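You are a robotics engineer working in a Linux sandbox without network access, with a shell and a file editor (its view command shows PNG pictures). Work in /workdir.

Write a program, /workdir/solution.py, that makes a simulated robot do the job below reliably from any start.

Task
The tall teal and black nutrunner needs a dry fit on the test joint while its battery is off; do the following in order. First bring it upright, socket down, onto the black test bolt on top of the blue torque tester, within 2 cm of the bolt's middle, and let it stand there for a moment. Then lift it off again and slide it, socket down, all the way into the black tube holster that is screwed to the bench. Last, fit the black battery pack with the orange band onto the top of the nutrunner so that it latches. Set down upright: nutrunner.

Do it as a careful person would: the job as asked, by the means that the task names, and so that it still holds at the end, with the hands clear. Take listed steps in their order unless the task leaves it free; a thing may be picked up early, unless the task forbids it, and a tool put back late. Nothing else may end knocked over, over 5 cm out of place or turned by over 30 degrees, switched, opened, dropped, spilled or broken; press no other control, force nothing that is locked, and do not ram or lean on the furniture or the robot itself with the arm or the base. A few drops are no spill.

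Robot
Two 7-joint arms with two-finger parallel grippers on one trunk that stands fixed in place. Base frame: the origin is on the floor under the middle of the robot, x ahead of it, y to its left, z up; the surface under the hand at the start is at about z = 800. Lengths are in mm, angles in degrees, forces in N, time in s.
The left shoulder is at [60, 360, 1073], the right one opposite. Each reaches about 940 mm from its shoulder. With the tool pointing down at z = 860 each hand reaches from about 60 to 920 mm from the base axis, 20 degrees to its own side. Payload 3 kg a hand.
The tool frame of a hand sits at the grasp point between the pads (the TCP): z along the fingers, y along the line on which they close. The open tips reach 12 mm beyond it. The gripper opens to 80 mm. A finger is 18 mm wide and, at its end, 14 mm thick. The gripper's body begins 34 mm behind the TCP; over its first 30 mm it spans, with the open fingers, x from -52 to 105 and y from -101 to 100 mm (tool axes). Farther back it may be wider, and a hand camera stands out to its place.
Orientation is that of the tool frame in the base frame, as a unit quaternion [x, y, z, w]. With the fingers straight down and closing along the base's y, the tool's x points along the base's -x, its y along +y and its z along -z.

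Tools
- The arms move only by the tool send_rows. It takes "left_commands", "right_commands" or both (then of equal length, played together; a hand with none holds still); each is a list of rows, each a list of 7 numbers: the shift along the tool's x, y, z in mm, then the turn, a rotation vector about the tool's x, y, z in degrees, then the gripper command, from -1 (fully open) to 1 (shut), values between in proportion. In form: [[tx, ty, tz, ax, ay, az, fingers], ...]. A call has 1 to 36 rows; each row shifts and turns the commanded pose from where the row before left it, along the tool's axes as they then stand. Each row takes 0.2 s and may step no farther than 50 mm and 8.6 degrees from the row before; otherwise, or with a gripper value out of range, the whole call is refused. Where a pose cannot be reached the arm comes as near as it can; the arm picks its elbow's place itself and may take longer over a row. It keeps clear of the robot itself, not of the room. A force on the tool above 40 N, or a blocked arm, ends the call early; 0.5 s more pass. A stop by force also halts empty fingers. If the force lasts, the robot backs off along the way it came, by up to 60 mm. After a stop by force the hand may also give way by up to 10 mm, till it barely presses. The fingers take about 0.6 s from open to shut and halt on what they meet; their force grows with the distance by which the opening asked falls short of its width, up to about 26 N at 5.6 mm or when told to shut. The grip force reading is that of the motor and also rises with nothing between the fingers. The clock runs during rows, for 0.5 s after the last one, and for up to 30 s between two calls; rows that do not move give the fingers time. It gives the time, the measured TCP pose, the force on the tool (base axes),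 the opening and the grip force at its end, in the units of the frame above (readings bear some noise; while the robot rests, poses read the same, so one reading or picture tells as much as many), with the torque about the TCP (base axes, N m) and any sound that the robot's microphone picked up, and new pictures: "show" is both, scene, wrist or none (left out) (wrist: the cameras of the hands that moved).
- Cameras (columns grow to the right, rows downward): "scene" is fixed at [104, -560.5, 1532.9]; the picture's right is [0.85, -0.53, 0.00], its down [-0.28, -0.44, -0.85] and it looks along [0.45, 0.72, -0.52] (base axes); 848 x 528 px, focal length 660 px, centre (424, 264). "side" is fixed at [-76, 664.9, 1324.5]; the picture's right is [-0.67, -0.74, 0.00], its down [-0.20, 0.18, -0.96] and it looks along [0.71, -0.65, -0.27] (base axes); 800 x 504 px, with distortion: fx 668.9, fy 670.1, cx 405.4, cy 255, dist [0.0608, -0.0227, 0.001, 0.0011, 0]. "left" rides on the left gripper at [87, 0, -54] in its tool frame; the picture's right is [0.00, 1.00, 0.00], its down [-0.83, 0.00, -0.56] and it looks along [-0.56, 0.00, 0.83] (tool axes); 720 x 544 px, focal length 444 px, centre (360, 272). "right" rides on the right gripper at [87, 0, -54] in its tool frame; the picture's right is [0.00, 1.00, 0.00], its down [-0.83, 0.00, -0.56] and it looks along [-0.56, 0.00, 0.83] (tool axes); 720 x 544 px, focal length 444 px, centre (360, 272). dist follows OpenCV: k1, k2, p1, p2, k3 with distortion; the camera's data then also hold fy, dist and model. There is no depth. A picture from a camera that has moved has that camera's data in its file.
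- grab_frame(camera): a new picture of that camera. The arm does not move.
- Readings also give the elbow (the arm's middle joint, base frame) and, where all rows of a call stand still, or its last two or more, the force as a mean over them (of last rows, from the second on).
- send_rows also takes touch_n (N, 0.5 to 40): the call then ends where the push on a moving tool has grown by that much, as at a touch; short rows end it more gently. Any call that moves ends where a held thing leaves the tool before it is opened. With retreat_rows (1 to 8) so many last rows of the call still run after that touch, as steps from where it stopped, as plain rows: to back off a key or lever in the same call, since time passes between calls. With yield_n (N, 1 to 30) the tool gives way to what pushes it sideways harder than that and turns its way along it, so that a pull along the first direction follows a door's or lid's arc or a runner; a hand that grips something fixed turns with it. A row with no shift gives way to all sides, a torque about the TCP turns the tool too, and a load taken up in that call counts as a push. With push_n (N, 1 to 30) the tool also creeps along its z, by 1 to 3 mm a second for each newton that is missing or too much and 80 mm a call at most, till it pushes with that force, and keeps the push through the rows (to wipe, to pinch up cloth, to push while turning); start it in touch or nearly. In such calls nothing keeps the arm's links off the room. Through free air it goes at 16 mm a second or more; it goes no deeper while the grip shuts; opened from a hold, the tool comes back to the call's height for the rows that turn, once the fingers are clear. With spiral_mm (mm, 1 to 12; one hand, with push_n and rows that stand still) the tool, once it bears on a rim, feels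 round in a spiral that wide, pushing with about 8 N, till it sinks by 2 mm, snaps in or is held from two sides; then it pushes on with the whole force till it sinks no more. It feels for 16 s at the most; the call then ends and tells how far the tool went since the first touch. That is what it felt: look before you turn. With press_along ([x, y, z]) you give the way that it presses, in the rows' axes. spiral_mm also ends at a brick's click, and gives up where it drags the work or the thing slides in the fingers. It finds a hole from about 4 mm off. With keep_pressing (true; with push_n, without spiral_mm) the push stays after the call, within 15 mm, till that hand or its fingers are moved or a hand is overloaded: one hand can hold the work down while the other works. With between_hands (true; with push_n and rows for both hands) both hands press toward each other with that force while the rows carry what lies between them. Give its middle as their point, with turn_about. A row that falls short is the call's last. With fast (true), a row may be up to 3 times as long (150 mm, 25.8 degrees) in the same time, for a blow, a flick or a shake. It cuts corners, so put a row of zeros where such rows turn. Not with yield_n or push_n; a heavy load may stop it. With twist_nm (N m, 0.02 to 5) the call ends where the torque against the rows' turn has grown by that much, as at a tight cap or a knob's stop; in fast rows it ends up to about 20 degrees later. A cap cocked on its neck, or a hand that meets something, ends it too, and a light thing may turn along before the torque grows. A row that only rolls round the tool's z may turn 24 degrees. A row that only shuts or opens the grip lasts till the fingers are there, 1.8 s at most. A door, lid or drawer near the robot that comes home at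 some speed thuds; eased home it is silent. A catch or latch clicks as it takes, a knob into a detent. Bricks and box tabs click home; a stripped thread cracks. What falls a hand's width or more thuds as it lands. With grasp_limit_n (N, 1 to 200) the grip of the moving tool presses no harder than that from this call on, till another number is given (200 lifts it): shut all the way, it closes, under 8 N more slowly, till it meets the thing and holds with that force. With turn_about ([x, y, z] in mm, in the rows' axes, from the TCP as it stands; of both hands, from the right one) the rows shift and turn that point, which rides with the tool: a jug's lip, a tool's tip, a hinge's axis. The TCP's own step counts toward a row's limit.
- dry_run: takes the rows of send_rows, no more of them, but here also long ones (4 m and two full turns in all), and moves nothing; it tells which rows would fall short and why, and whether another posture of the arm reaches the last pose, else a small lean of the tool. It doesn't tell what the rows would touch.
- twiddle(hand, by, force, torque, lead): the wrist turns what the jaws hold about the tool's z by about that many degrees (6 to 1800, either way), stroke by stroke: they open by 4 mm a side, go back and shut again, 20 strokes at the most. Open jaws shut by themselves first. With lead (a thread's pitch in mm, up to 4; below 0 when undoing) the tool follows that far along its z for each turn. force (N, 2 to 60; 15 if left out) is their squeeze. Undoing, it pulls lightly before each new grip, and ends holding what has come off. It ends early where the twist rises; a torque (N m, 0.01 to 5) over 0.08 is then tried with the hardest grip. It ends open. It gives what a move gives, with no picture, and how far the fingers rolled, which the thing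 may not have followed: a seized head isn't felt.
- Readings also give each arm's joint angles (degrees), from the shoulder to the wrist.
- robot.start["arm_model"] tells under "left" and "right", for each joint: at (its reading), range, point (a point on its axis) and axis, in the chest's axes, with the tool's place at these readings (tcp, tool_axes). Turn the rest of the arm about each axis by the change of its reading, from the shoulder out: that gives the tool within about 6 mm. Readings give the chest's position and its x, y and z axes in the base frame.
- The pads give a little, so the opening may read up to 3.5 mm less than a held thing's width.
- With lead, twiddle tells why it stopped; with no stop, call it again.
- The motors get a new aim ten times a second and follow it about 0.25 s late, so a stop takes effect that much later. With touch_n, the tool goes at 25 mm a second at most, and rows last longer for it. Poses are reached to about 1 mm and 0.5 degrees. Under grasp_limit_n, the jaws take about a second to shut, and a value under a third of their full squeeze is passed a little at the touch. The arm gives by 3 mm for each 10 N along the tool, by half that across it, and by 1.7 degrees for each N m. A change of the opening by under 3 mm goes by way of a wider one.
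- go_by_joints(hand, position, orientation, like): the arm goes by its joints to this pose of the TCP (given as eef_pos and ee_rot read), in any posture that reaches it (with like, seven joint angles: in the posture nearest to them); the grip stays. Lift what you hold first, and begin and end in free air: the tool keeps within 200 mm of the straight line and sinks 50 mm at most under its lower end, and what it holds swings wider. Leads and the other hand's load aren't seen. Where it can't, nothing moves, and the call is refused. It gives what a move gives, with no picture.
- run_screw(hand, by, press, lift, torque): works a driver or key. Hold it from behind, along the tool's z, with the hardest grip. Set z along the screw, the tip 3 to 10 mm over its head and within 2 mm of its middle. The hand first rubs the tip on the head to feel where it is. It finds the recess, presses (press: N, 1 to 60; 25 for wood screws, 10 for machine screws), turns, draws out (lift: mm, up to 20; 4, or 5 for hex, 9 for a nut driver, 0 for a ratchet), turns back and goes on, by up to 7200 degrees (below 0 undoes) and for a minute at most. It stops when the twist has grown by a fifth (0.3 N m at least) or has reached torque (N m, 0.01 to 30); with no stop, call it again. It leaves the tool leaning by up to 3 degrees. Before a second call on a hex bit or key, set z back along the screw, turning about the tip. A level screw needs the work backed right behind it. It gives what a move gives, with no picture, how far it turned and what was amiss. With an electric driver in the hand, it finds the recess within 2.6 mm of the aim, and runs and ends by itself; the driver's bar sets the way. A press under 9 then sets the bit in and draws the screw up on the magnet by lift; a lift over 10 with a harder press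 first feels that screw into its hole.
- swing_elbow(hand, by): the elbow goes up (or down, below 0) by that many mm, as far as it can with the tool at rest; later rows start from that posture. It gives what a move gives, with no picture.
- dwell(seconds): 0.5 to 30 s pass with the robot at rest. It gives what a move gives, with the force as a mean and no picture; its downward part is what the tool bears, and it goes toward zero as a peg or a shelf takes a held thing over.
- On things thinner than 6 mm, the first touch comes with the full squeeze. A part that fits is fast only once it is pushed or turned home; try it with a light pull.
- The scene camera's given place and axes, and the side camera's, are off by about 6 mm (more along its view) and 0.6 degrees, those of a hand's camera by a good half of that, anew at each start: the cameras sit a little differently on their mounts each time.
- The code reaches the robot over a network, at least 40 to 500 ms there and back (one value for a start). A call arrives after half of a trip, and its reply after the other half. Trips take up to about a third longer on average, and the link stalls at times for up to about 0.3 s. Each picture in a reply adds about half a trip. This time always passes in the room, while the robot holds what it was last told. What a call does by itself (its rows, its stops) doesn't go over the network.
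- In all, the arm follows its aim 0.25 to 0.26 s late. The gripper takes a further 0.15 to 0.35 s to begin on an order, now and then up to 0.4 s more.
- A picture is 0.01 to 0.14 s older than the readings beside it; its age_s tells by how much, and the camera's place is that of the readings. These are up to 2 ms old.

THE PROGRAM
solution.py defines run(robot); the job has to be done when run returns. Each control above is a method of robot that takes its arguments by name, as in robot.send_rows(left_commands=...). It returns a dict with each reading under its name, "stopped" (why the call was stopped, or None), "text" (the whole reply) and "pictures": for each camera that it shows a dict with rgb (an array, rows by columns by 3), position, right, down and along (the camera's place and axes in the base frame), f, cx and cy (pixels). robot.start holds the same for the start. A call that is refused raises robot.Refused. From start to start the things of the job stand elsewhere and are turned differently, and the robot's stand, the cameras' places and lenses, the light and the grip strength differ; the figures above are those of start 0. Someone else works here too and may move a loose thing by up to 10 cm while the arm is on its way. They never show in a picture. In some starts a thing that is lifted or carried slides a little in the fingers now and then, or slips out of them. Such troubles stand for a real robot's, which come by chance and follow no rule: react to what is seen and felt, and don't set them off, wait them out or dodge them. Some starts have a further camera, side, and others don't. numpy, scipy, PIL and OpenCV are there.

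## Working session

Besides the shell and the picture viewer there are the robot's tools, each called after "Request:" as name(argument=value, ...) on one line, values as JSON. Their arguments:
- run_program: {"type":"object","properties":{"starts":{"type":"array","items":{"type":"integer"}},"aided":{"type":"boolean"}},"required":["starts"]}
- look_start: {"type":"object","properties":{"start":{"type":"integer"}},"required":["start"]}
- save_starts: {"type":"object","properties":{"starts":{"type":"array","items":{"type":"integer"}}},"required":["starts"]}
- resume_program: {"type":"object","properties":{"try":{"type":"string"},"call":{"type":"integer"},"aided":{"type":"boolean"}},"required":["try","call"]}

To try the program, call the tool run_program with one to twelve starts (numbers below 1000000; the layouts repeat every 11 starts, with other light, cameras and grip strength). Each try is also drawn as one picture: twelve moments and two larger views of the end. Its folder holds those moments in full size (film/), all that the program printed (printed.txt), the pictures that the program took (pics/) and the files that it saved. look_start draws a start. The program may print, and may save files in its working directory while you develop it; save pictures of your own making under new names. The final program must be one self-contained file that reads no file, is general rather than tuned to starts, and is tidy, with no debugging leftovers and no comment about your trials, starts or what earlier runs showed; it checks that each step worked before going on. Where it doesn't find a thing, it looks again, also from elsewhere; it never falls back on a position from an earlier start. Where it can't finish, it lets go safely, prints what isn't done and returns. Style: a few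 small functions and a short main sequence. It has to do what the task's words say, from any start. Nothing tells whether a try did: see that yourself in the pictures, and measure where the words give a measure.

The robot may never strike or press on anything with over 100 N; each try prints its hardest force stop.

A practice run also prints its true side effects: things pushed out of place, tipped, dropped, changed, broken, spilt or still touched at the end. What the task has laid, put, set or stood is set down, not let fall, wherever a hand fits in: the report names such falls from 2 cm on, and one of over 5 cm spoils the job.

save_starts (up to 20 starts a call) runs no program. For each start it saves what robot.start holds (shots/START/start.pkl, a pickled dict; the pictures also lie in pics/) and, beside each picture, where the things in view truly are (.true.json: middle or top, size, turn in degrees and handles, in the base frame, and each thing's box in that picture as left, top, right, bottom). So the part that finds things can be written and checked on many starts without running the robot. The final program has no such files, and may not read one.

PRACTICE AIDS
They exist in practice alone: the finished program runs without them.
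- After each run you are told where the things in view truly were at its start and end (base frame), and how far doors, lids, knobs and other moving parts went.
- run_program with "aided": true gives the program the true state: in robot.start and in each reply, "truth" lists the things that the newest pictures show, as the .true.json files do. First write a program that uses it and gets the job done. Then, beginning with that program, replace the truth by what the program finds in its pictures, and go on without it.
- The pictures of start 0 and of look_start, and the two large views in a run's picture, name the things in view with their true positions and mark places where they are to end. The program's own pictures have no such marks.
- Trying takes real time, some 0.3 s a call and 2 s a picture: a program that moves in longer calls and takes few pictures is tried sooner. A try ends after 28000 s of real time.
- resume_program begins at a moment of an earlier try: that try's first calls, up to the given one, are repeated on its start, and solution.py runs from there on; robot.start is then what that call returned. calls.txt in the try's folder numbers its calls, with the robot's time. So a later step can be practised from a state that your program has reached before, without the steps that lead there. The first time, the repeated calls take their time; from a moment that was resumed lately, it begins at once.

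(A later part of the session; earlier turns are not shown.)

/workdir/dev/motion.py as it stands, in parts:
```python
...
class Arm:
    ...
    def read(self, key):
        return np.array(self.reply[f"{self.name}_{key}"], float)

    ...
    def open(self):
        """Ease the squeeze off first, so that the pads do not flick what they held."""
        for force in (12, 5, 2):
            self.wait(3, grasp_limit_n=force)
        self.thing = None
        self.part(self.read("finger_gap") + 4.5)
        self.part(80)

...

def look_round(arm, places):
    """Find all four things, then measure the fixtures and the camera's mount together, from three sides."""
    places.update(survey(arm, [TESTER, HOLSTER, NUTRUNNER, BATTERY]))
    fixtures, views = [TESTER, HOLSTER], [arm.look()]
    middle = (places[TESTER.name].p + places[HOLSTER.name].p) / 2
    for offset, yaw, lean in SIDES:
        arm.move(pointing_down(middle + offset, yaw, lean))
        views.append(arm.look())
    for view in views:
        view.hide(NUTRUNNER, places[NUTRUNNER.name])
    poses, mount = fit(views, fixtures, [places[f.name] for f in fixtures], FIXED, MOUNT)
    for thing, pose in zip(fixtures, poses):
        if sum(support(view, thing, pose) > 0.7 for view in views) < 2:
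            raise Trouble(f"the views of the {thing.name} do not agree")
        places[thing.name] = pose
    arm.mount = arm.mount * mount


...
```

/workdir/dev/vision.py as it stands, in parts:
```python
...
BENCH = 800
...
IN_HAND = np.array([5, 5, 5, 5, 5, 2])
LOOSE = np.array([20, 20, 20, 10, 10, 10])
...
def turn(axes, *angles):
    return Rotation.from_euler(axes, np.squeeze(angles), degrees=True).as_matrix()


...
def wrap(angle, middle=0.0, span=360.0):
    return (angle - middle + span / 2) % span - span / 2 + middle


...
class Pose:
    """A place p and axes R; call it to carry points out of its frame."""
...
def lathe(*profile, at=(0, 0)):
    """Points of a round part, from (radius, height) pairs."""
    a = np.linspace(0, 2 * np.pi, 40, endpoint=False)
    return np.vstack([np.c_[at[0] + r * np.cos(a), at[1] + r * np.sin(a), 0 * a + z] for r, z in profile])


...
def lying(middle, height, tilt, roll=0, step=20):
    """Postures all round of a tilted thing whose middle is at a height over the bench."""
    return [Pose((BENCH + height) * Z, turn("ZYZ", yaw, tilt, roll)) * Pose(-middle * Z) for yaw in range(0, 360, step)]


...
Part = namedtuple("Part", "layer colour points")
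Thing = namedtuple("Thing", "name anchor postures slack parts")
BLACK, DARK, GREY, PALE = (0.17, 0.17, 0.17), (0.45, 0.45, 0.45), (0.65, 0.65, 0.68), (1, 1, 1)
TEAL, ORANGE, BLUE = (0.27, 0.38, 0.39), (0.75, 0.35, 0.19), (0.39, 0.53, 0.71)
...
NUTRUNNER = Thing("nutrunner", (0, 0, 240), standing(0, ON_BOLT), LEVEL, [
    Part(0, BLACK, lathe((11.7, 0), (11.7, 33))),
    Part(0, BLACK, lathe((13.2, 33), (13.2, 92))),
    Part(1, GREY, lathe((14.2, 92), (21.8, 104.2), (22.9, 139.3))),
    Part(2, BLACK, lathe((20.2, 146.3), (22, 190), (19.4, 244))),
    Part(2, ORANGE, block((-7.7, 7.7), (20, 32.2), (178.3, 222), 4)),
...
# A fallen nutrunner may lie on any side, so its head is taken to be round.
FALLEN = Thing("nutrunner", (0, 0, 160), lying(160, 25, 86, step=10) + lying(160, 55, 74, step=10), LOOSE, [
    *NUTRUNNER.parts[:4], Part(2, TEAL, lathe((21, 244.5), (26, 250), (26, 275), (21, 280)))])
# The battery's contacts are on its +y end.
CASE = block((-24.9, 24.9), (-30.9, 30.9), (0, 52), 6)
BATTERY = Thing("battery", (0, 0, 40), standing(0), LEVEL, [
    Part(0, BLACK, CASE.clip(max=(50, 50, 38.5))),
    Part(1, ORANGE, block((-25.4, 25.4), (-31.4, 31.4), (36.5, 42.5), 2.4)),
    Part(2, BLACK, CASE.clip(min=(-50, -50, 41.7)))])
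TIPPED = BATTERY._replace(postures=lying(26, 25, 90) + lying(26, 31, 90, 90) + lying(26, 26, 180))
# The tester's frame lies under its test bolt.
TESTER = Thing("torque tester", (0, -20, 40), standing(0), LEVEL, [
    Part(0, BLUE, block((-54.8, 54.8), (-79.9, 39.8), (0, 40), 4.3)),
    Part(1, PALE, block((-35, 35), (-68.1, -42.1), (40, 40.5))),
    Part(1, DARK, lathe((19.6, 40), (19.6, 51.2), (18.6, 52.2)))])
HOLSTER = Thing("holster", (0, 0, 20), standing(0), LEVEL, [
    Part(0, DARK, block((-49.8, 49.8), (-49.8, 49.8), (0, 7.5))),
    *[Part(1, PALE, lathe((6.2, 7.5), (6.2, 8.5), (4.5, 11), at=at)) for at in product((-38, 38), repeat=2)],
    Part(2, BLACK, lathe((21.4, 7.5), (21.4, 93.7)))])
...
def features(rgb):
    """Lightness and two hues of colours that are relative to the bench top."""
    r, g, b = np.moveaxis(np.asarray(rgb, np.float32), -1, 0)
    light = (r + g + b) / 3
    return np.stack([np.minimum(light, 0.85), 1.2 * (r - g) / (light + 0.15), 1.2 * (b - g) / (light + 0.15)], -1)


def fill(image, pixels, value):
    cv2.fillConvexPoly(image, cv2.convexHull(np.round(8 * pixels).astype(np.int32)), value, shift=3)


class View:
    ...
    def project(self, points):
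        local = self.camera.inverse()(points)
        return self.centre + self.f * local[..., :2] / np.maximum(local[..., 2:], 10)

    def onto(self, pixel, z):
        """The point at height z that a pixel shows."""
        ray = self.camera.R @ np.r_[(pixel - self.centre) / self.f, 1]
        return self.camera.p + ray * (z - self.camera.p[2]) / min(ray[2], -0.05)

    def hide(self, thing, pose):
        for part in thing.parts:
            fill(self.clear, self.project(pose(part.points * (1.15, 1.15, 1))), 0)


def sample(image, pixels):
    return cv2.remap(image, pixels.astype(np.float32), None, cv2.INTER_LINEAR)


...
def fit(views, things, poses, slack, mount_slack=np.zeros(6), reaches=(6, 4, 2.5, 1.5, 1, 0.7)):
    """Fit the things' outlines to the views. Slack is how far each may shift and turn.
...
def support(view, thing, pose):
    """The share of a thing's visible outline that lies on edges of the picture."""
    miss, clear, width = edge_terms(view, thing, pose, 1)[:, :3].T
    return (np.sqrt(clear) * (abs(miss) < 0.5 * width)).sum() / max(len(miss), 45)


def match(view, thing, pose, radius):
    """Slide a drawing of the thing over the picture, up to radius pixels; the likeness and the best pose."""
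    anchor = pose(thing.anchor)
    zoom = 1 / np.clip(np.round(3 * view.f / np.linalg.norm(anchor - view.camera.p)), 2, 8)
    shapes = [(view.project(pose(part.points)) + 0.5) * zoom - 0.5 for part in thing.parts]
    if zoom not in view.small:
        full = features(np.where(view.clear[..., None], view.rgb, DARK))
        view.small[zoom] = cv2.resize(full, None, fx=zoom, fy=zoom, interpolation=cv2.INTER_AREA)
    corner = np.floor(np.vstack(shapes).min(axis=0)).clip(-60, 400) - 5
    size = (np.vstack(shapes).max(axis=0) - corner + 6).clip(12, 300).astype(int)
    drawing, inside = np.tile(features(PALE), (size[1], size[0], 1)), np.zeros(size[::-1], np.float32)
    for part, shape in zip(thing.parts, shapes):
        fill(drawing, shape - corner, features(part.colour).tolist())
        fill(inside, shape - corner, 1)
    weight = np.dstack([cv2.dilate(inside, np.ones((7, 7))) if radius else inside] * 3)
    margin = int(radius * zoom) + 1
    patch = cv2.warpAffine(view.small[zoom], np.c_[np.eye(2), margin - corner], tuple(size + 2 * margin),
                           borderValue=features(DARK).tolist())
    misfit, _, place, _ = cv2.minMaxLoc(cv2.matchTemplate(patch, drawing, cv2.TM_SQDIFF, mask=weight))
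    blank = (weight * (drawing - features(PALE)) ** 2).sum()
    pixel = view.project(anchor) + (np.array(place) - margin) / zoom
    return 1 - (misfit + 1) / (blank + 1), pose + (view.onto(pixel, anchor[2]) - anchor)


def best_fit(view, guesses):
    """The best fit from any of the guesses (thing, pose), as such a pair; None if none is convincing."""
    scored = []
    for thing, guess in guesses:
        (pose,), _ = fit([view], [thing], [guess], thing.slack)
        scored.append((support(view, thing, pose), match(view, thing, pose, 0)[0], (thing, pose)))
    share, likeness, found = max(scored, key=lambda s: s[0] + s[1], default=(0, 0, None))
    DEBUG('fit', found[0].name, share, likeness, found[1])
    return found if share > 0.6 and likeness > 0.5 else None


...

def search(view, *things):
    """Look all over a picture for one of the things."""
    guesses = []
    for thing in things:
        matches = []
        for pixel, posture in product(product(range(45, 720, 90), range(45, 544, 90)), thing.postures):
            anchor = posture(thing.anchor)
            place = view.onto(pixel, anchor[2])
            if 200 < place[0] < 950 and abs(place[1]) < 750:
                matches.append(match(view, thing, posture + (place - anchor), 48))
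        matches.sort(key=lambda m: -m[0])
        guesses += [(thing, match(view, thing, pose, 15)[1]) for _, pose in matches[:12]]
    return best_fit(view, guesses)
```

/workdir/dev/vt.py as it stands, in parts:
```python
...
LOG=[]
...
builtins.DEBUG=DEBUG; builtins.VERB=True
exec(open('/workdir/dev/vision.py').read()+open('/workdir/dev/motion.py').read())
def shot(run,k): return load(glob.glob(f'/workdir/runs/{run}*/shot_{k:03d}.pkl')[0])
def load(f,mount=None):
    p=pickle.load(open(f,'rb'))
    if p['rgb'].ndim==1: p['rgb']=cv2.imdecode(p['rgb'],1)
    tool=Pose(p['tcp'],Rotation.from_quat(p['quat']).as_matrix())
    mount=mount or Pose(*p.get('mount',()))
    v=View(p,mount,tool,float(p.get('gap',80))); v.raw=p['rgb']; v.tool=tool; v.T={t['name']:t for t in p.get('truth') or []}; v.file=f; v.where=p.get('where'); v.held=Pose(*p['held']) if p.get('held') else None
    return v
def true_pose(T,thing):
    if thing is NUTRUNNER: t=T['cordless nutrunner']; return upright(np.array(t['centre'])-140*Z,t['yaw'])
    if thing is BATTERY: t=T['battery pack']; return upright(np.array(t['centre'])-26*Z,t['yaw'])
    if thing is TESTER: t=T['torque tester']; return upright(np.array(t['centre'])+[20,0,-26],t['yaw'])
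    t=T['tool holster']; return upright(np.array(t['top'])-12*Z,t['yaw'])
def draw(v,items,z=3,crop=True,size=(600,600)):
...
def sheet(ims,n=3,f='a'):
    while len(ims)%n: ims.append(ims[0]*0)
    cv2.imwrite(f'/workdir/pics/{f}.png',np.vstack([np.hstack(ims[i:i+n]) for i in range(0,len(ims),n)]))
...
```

View /workdir/pics/a.png

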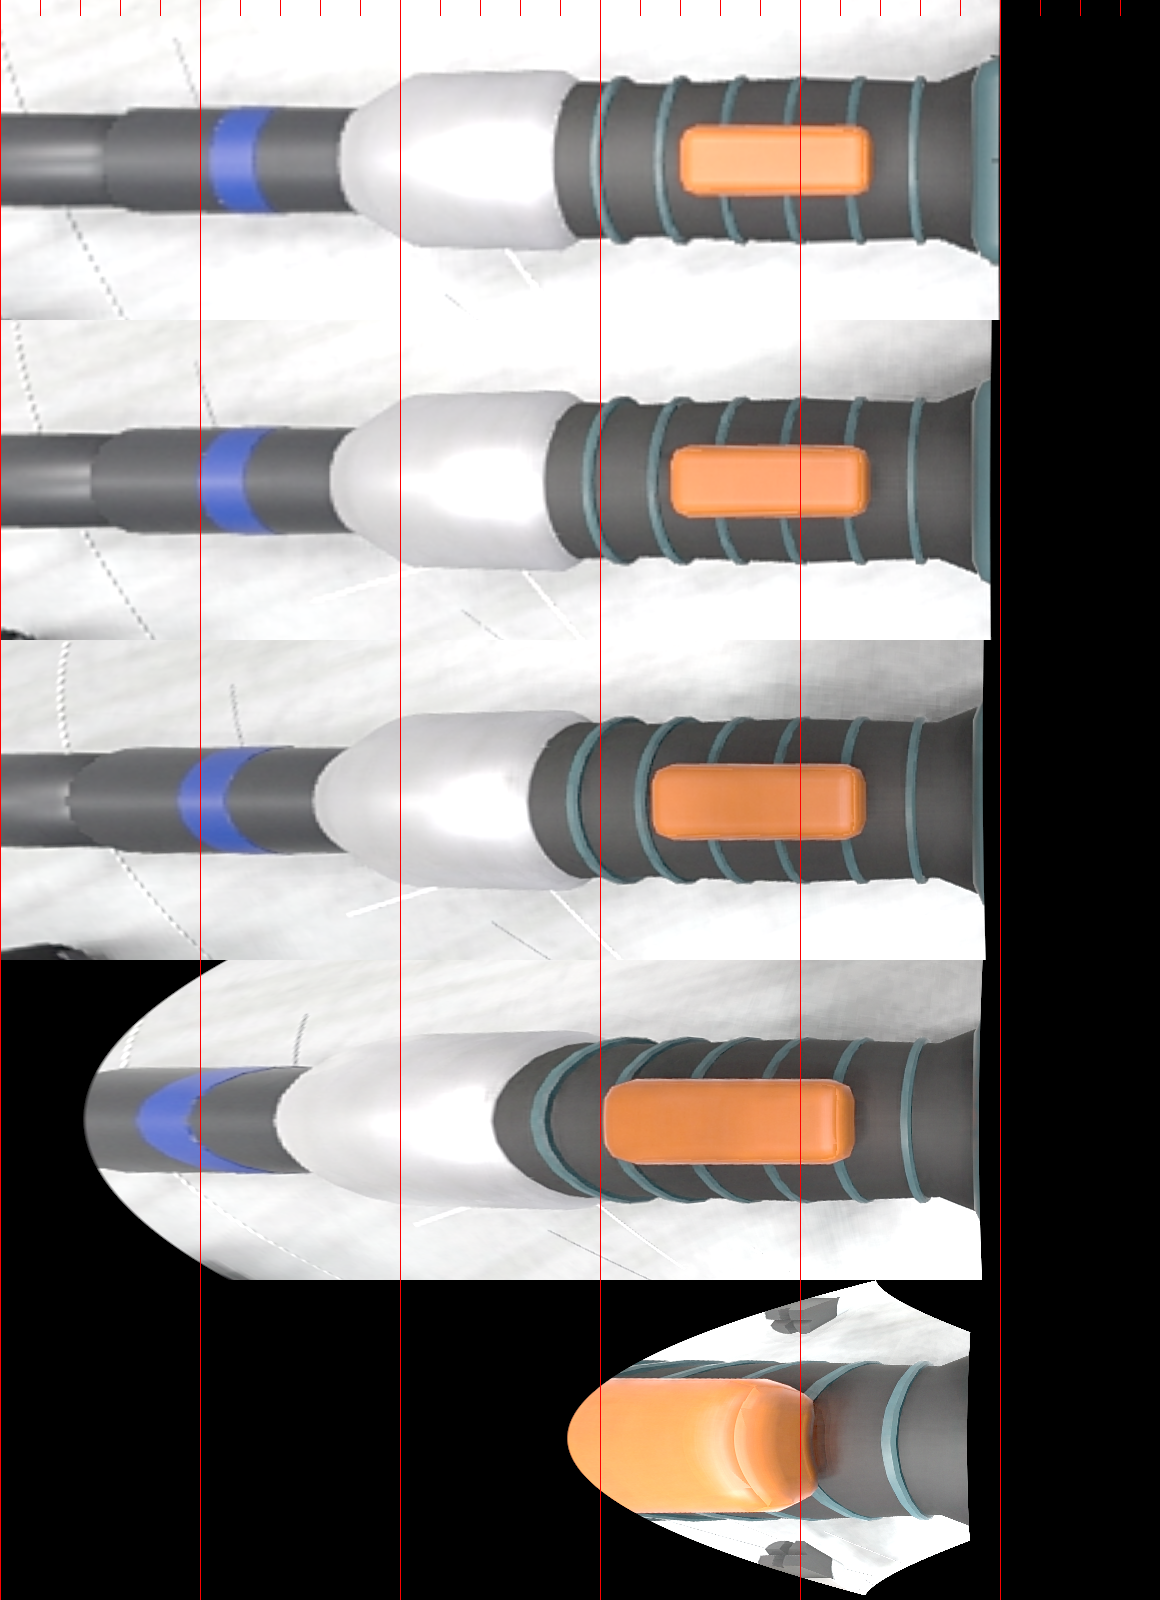

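```bash
cd /workdir; cat > /tmp/a.py <<'E'
exec(open('/workdir/dev/vt.py').read())
V=[shot('030_start6',k) for k in range(9)]
pose = Pose((471, -21, 824), turn("ZYZ", 68, 86, 90)) * Pose(-140 * Z)
def M(r0,r1,r2,zf,rib):
    return FALLEN._replace(parts=[*NUTRUNNER.parts[:2],
  Part(1, PALE, lathe((13.2, 88), (20.5, 102), (21.8,108), (22.3, 138),(19.6,145))),
  Part(2, BLACK, lathe((r0, 145), (r1, 198), (r2, zf+2))),
  *[Part(2, BLACK, lathe((r, z-1), (r, z+1))) for z,r in zip(range(156,232,15),rib)],
  Part(2, BLACK, lathe((r2-.8, zf-2), (24, 246))),
  Part(2, TEAL, lathe((21, 244.5), (26, 250), (26, 275), (21, 280)))])
for args in [(19.3,20,19.2,235,[]),(19.3,20,19.2,235,[20.5]*6),(19.3,20,19,235,[20.3]*6),(19.5,20.4,19.2,235,[]),(19.5,20.2,19.3,235,[20.5]*6)]:
    th=M(*args); ims=[]; print(args)
    for k in (1,2,3,4,6,7):
        v=V[k]; g=pose if k<5 else v.tool*v.held
        (p,),_=fit([v],[th],[g],IN_HAND); print('  ',k,round(support(v,th,p),2),round(p.tilt,1),v.T['cordless nutrunner']['tilt'],p(140*Z)-v.T['cordless nutrunner']['centre'])
        ims.append(draw(v,[(th,p)],size=(600,453),crop=False))
sheet(ims)
E
python /tmp/a.py
```

```text
(19.3, 20, 19.2, 235, [])
   1 0.78 85.1 86 [1.24 2.36 6.93]
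   2 0.74 85.4 86 [1.22 2.6  5.42]
   3 0.76 84.6 86 [1.23 2.67 3.51]
   4 0.81 86.1 86 [-0.29  1.37  2.69]
   6 0.89 92.6 92 [-0.21  0.05  4.28]
   7 0.7 1.5 7 [ 1.    2.49 -4.89]
(19.3, 20, 19.2, 235, [20.5, 20.5, 20.5, 20.5, 20.5, 20.5])
   1 0.81 85.4 86 [0.94 1.62 5.39]
   2 0.76 85.3 86 [0.65 1.17 4.51]
   3 0.79 84.6 86 [0.93 1.91 3.07]
   4 0.8 84.4 86 [-0.74  1.33 -0.5 ]
   6 0.97 91.9 92 [-0.23  0.11  3.15]
   7 0.64 2.2 7 [ 1.34  2.9  -7.28]
(19.3, 20, 19, 235, [20.3, 20.3, 20.3, 20.3, 20.3, 20.3])
   1 0.79 85.4 86 [0.94 1.66 5.47]
   2 0.75 85.5 86 [1.08 2.2  4.97]
   3 0.74 84.3 86 [1.04 2.18 3.38]
   4 0.8 84.5 86 [-0.71  1.42  0.  ]
   6 0.99 91.8 92 [-0.2   0.2   3.43]
   7 0.65 2.7 7 [ 0.73  1.66 -6.35]
(19.5, 20.4, 19.2, 235, [])
   1 0.79 85.5 86 [1.01 1.77 5.39]
   2 0.74 85.7 86 [1.01 2.05 4.4 ]
   3 0.71 85.1 86 [0.99 2.07 2.87]
   4 0.86 86.3 86 [-0.09  0.77  2.59]
   6 0.9 91.5 92 [-0.26  0.01  2.22]
   7 0.68 1.5 7 [ 1.89  2.5  -5.14]
(19.5, 20.2, 19.3, 235, [20.5, 20.5, 20.5, 20.5, 20.5, 20.5])
   1 0.8 85.5 86 [0.93 1.59 5.  ]
   2 0.75 85.7 86 [0.83 1.59 4.02]
   3 0.77 84.8 86 [0.91 1.85 2.91]
   4 0.81 84.5 86 [-0.76  1.35 -0.53]
   6 0.99 92.2 92 [-0.3  -0.04  3.25]
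   7 0.66 3.0 7 [ 1.05  1.61 -7.05]
```

View /workdir/pics/a.png

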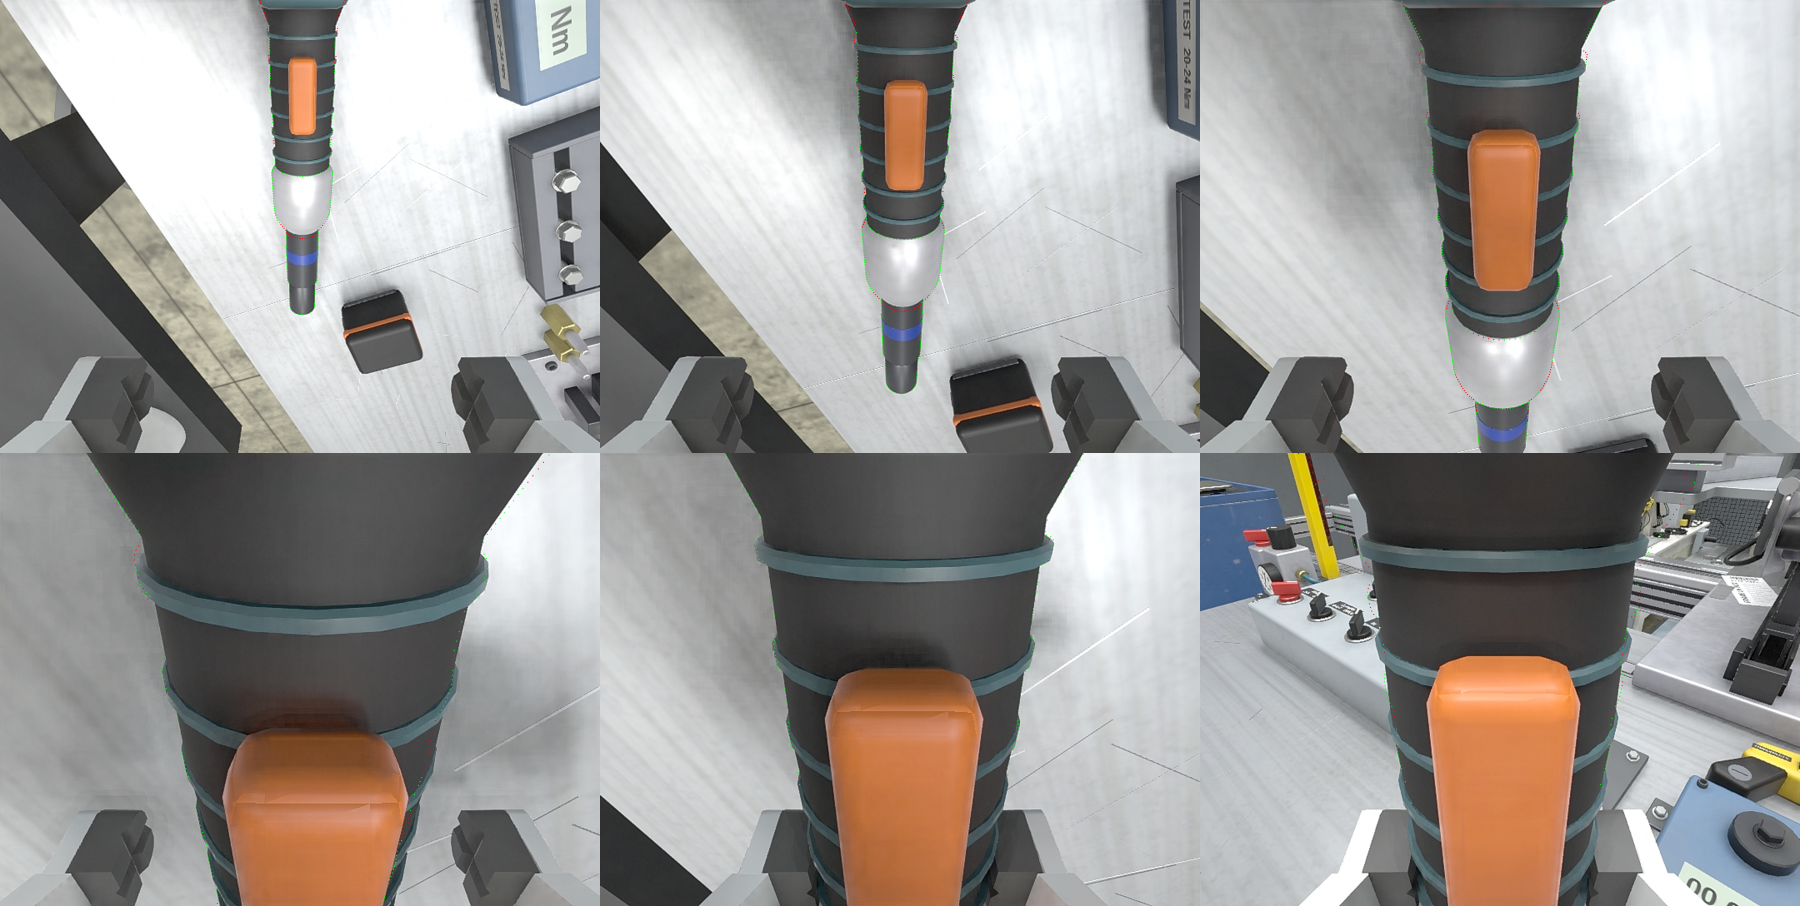

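```bash
cd /workdir; python - <<'E'
p='dev/vision.py'; s=open(p).read()
a=s.index('FALLEN = Thing'); b=s.index("# The battery's contacts")
s=s[:a]+'''FALLEN = Thing("nutrunner", (0, 0, 160), lying(160, 25, 86, step=8) + lying(160, 55, 74, step=8), LOOSE, [
    Part(0, SLATE, lathe((11.9, 0), (11.9, 35))),
    Part(0, SLATE, lathe((13.3, 33), (13.3, 92))),
    Part(1, BLUE, lathe((13.4, 58), (13.4, 70))),
    Part(1, PALE, lathe((13.3, 89), (20.3, 102), (22, 108), (22.7, 138), (19.8, 146))),
    Part(2, SLATE, lathe((19.9, 145), (20.6, 198), (19.5, 238))),
    Part(2, SLATE, lathe((18.5, 233), (24, 246))),
    Part(2, TEAL, lathe((21, 244), (26, 250), (26, 275), (21, 280)))])
'''+s[b:]
s=s.replace('''BLACK, DARK, GREY, PALE = (0.17, 0.17, 0.17), (0.45, 0.45, 0.45), (0.65, 0.65, 0.68), (1, 1, 1)''','''BLACK, SLATE, DARK, GREY, PALE = [(level,) * 3 for level in (0.17, 0.28, 0.45, 0.66, 1)]''')
a=s.index('def match('); b=s.index('def best_fit')
s=s[:a]+'''def match(view, thing, pose, radius):
    """Slide a drawing of the thing over the picture, up to radius pixels; the likeness and the best pose."""
    anchor = pose(thing.anchor)
    zoom = 1 / np.clip(np.round(3.5 * view.f / np.linalg.norm(anchor - view.camera.p)), 2, 8)
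    shapes = [(view.project(pose(part.points)) + 0.5) * zoom - 0.5 for part in thing.parts]
    corner = np.floor(np.vstack(shapes).min(axis=0)).clip(-60, 400) - 5
    size = (np.vstack(shapes).max(axis=0) - corner + 6).clip(12, 300).astype(int)
    drawing, inside = np.zeros((*size[::-1], 3), np.float32), np.zeros(size[::-1], np.float32)
    for part, shape in zip(thing.parts, shapes):
        fill(drawing, shape - corner, features(part.colour).tolist())
        fill(inside, shape - corner, 1)
    margin = int(radius * zoom)
    patch = cv2.warpAffine(view.shrunk(zoom), np.c_[np.eye(2), margin - corner], tuple(size + 2 * margin))
    weight = cv2.dilate(inside, np.ones((7, 7))) * (1 if radius else patch[..., 3])
    drawing[..., 0] -= (weight * drawing[..., 0]).sum() / (weight.sum() + 1)
    drawing *= weight[..., None]
    common, square, light = (cv2.matchTemplate(a, b, cv2.TM_CCORR) for a, b in (
        (patch[..., :3], drawing), ((patch[..., :3] ** 2).sum(axis=2), weight), (patch[..., 0], weight)))
    likeness = 2 * common / (square - light ** 2 / (weight.sum() + 1) + (drawing ** 2).sum() + 1)
    _, best, _, place = cv2.minMaxLoc(likeness)
    pixel = view.project(anchor) + (np.array(place) - margin) / zoom
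    return best, pose + (view.onto(pixel, anchor[2]) - anchor)


'''+s[b:]
s=s.replace('''    def hide(self''','''    def shrunk(self, zoom):
        """The picture's features at a smaller size, and as a fourth channel where it is clear."""
        if zoom not in self.small:
            full = np.dstack([features(self.rgb) * self.clear[..., None], self.clear])
            self.small[zoom] = cv2.resize(full, None, fx=zoom, fy=zoom, interpolation=cv2.INTER_AREA)
        return self.small[zoom]

    def hide(self''')
s=s.replace('"""Lightness and two hues','"""Darkness and two hues').replace("np.stack([np.minimum(light, 0.85), 1.2 * (r - g) / (light + 0.15), 1.2 * (b - g) / (light + 0.15)], -1)","np.stack([np.maximum(0.85 - light, 0), *[1.2 * (c - g) / (light + 0.15) for c in (r, b)]], -1)")
a=s.index('def search(')
s=s[:a]+'''def search(view, *things):
    """Look all over a picture for one of the things."""
    guesses = []
    for thing in things:
        matches = []
        for pixel in product(range(60, 720, 120), range(54, 544, 109)):
            if 200 < view.onto(pixel, BENCH)[0] < 1000:
                anchors = [posture(thing.anchor) for posture in thing.postures]
                poses = [posture + (view.onto(pixel, a[2]) - a) for posture, a in zip(thing.postures, anchors)]
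                matches += sorted((match(view, thing, pose, 63) for pose in poses), key=lambda m: -m[0])[:4]
        matches.sort(key=lambda m: -m[0])
        guesses += [(thing, match(view, thing, pose, 15)[1]) for _, pose in matches[:16]]
    return best_fit(view, guesses)
'''
open(p,'w').write(s)
E
cat > dev/bench.py <<'E'
exec(open('/workdir/dev/vt.py').read())
import multiprocessing as mp
builtins.VERB=False; cv2.setNumThreads(1)
def job(f):
    v=load(f); T={}
    for g in sorted(glob.glob(f[:f.rindex('/')]+'/shot*'))[:5]: T={**{t['name']:t for t in pickle.load(open(g,'rb'))['truth'] or []},**T}
    T.update(v.T); out=f.split('/')[-2]+' '+f[-6:-4]
    for key,th,nm,c in (('N',NUTRUNNER,'cordless nutrunner',140),('F',FALLEN,'cordless nutrunner',140),('B',BATTERY,'battery pack',26),('P',TIPPED,'battery pack',26),('T',TESTER,'torque tester',0),('H',HOLSTER,'tool holster',0)):
        if key not in sys.argv[1] or nm not in T: continue
        t=time.time(); search(v,th); _,_,s,l,po=LOG[-1]; tp=true_pose(T,NUTRUNNER if key=='F' else BATTERY if key=='P' else th)
        e=np.linalg.norm(po(c*Z)-tp(c*Z)); px=v.project(tp(th.anchor) if key!='F' else tp(c*Z)); vis=sample(v.clear,px[None,None])[0,0]
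        if key in'NF' and (T[nm]['tilt']>30)!=(key=='F'): vis=0; e=999
        ey=abs(wrap(po.yaw-tp.yaw)) if key=='N' else 0
        out+=f" |{key} {s:.2f} {l:.2f} "+((f'ok{e:3.0f}' if ey<15 else f'YAW{ey:.0f}') if e<30 else 'MISS ' if vis else '  -  ')+f' {time.time()-t:.0f}s'
    return out
F=[f for r in sys.argv[2:] for f in sorted(glob.glob(f'/workdir/runs/{r}/shot*.pkl')) if (lambda p:p['tcp'][2]>1240 and p['where']!='look_round')(pickle.load(open(f,'rb')))]
with mp.Pool(2) as P:
    for o in P.imap(job,F): print(o)
E
OMP_NUM_THREADS=1 python dev/bench.py NFBTH '027*' '030*' '023_start[256]'
```

```text
027_start0 00 |N 1.00 0.79 ok  4 5s |F 0.71 0.59   -   19s |T 0.93 0.73 ok  6 3s |H 1.00 0.89 ok  5 3s
027_start0 06 |N 0.99 0.76 ok  1 5s |F 0.70 0.61   -   19s |T 0.92 0.75 ok  2 3s |H 1.00 0.90 ok  2 3s
027_start1 00 |N 0.88 0.57 ok  8 5s |F 0.43 0.55   -   19s |T 0.66 0.45 ok  8 2s |H 0.98 0.83 ok 10 2s
027_start1 01 |N 0.82 0.66 ok  8 5s |F 0.41 0.51   -   17s |T 0.86 0.50 ok  8 2s |H 0.18 0.67 MISS  2s
027_start10 00 |N 0.75 0.50 ok  5 4s |F 0.47 0.62   -   16s |T 0.30 0.44 ok 24 2s |H 1.00 0.91 ok  5 2s
027_start10 01 |N 0.85 0.66 ok  3 4s |F 0.34 0.55   -   13s |T 0.72 0.39 ok  4 3s |H 0.25 0.64 MISS  2s
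027_start10 02 |N 0.24 0.43   -   4s |F 0.52 0.48   -   15s |T 0.33 0.39   -   2s |H 1.00 0.93 ok  5 2s
027_start3 00 |N 0.97 0.75 ok  2 4s |F 0.46 0.59   -   17s |T 0.92 0.71 ok  2 2s |H 1.00 0.88 ok  2 2s
027_start3 08 |N 0.31 0.47   -   4s |F 0.75 0.75 ok  6 15s |T 0.95 0.71 ok  1 2s |H 1.00 0.91 ok  2 2s
027_start3 09 |N 0.33 0.46   -   4s |F 0.89 0.74 ok  3 13s |T 0.94 0.72 ok  1 2s |H 1.00 0.91 ok  3 2s
027_start3 10 |N 0.17 0.38   -   4s |F 0.68 0.64 ok  5 14s |T 0.32 0.58 ok 13 3s |H 0.99 0.92 ok  2 3s
027_start6 00 |N 0.92 0.68 ok  5 4s |F 0.60 0.40   -   15s |B 0.95 0.77 ok  5 2s |T 0.93 0.69 ok  6 2s |H 1.00 0.94 ok  6 2s
027_start6 08 |N 0.29 0.38   -   4s |F 0.76 0.66 ok  3 15s |B 0.89 0.78 ok  1 2s |T 0.96 0.70 ok  1 2s |H 1.00 0.92 ok  1 2s
027_start6 09 |N 0.32 0.52   -   4s |F 0.85 0.68 ok  4 13s |B 0.82 0.80 ok  1 1s |T 0.96 0.69 ok  2 2s |H 1.00 0.91 ok  1 2s
027_start6 10 |N 0.25 0.36   -   4s |F 0.82 0.60 ok  4 14s |B 0.57 0.38   -   1s |T 0.93 0.69 ok  1 2s |H 1.00 0.92 ok  1 2s
027_start7 00 |N 0.92 0.78 ok  3 4s |F 0.64 0.62   -   15s |T 0.93 0.70 ok  3 2s |H 1.00 0.90 ok  4 2s
027_start8 00 |N 0.85 0.72 ok  8 4s |F 0.73 0.62   -   16s |T 0.96 0.67 ok  9 3s |H 1.00 0.81 ok  8 2s
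027_start8 01 |N 0.93 0.80 ok  7 4s |F 0.45 0.65   -   14s |T 0.95 0.61 ok  7 2s |H 1.00 0.85 ok  7 2s
027_start8 27 |N 0.74 0.68 ok 19 4s |F 0.70 0.65   -   15s |T 0.95 0.68 ok  2 2s |H 0.94 0.76 ok  2 2s
027_start9 00 |N 0.90 0.81 ok  6 5s |F 0.56 0.60   -   15s |T 0.94 0.77 ok  8 2s |H 1.00 0.90 ok  9 2s
030_start6 11 |N 0.31 0.44   -   5s |F 0.67 0.59 ok 14 16s |B 0.88 0.78 ok  2 2s |T 0.95 0.70 ok  1 3s |H 0.54 0.57 ok  1 2s
030_start6 12 |N 0.55 0.34   -   4s |F 0.71 0.57 ok  1 15s |B 0.87 0.80 ok  1 2s |T 0.98 0.73 ok  1 3s |H 0.87 0.61 ok  1 3s
023_start2 00 |N 1.00 0.71 ok  3 5s |F 0.60 0.68   -   16s |B 0.76 0.77 ok  4 2s |T 0.95 0.67 ok  4 3s |H 1.00 0.85 ok  4 3s
023_start5 00 |N 0.83 0.65 ok  3 5s |F 0.52 0.53   -   17s |T 0.78 0.51 ok  5 3s |H 1.00 0.89 ok  5 2s
023_start6 00 |N 0.92 0.68 ok  5 5s |F 0.54 0.39   -   16s |B 0.96 0.76 ok  5 2s |T 0.94 0.69 ok  6 3s |H 1.00 0.93 ok  6 2s
023_start6 08 |N 0.24 0.34   -   5s |F 0.74 0.63 ok  3 16s |B 0.86 0.79 ok  2 2s |T 0.95 0.73 ok  1 3s |H 0.29 0.70 MISS  2s
```

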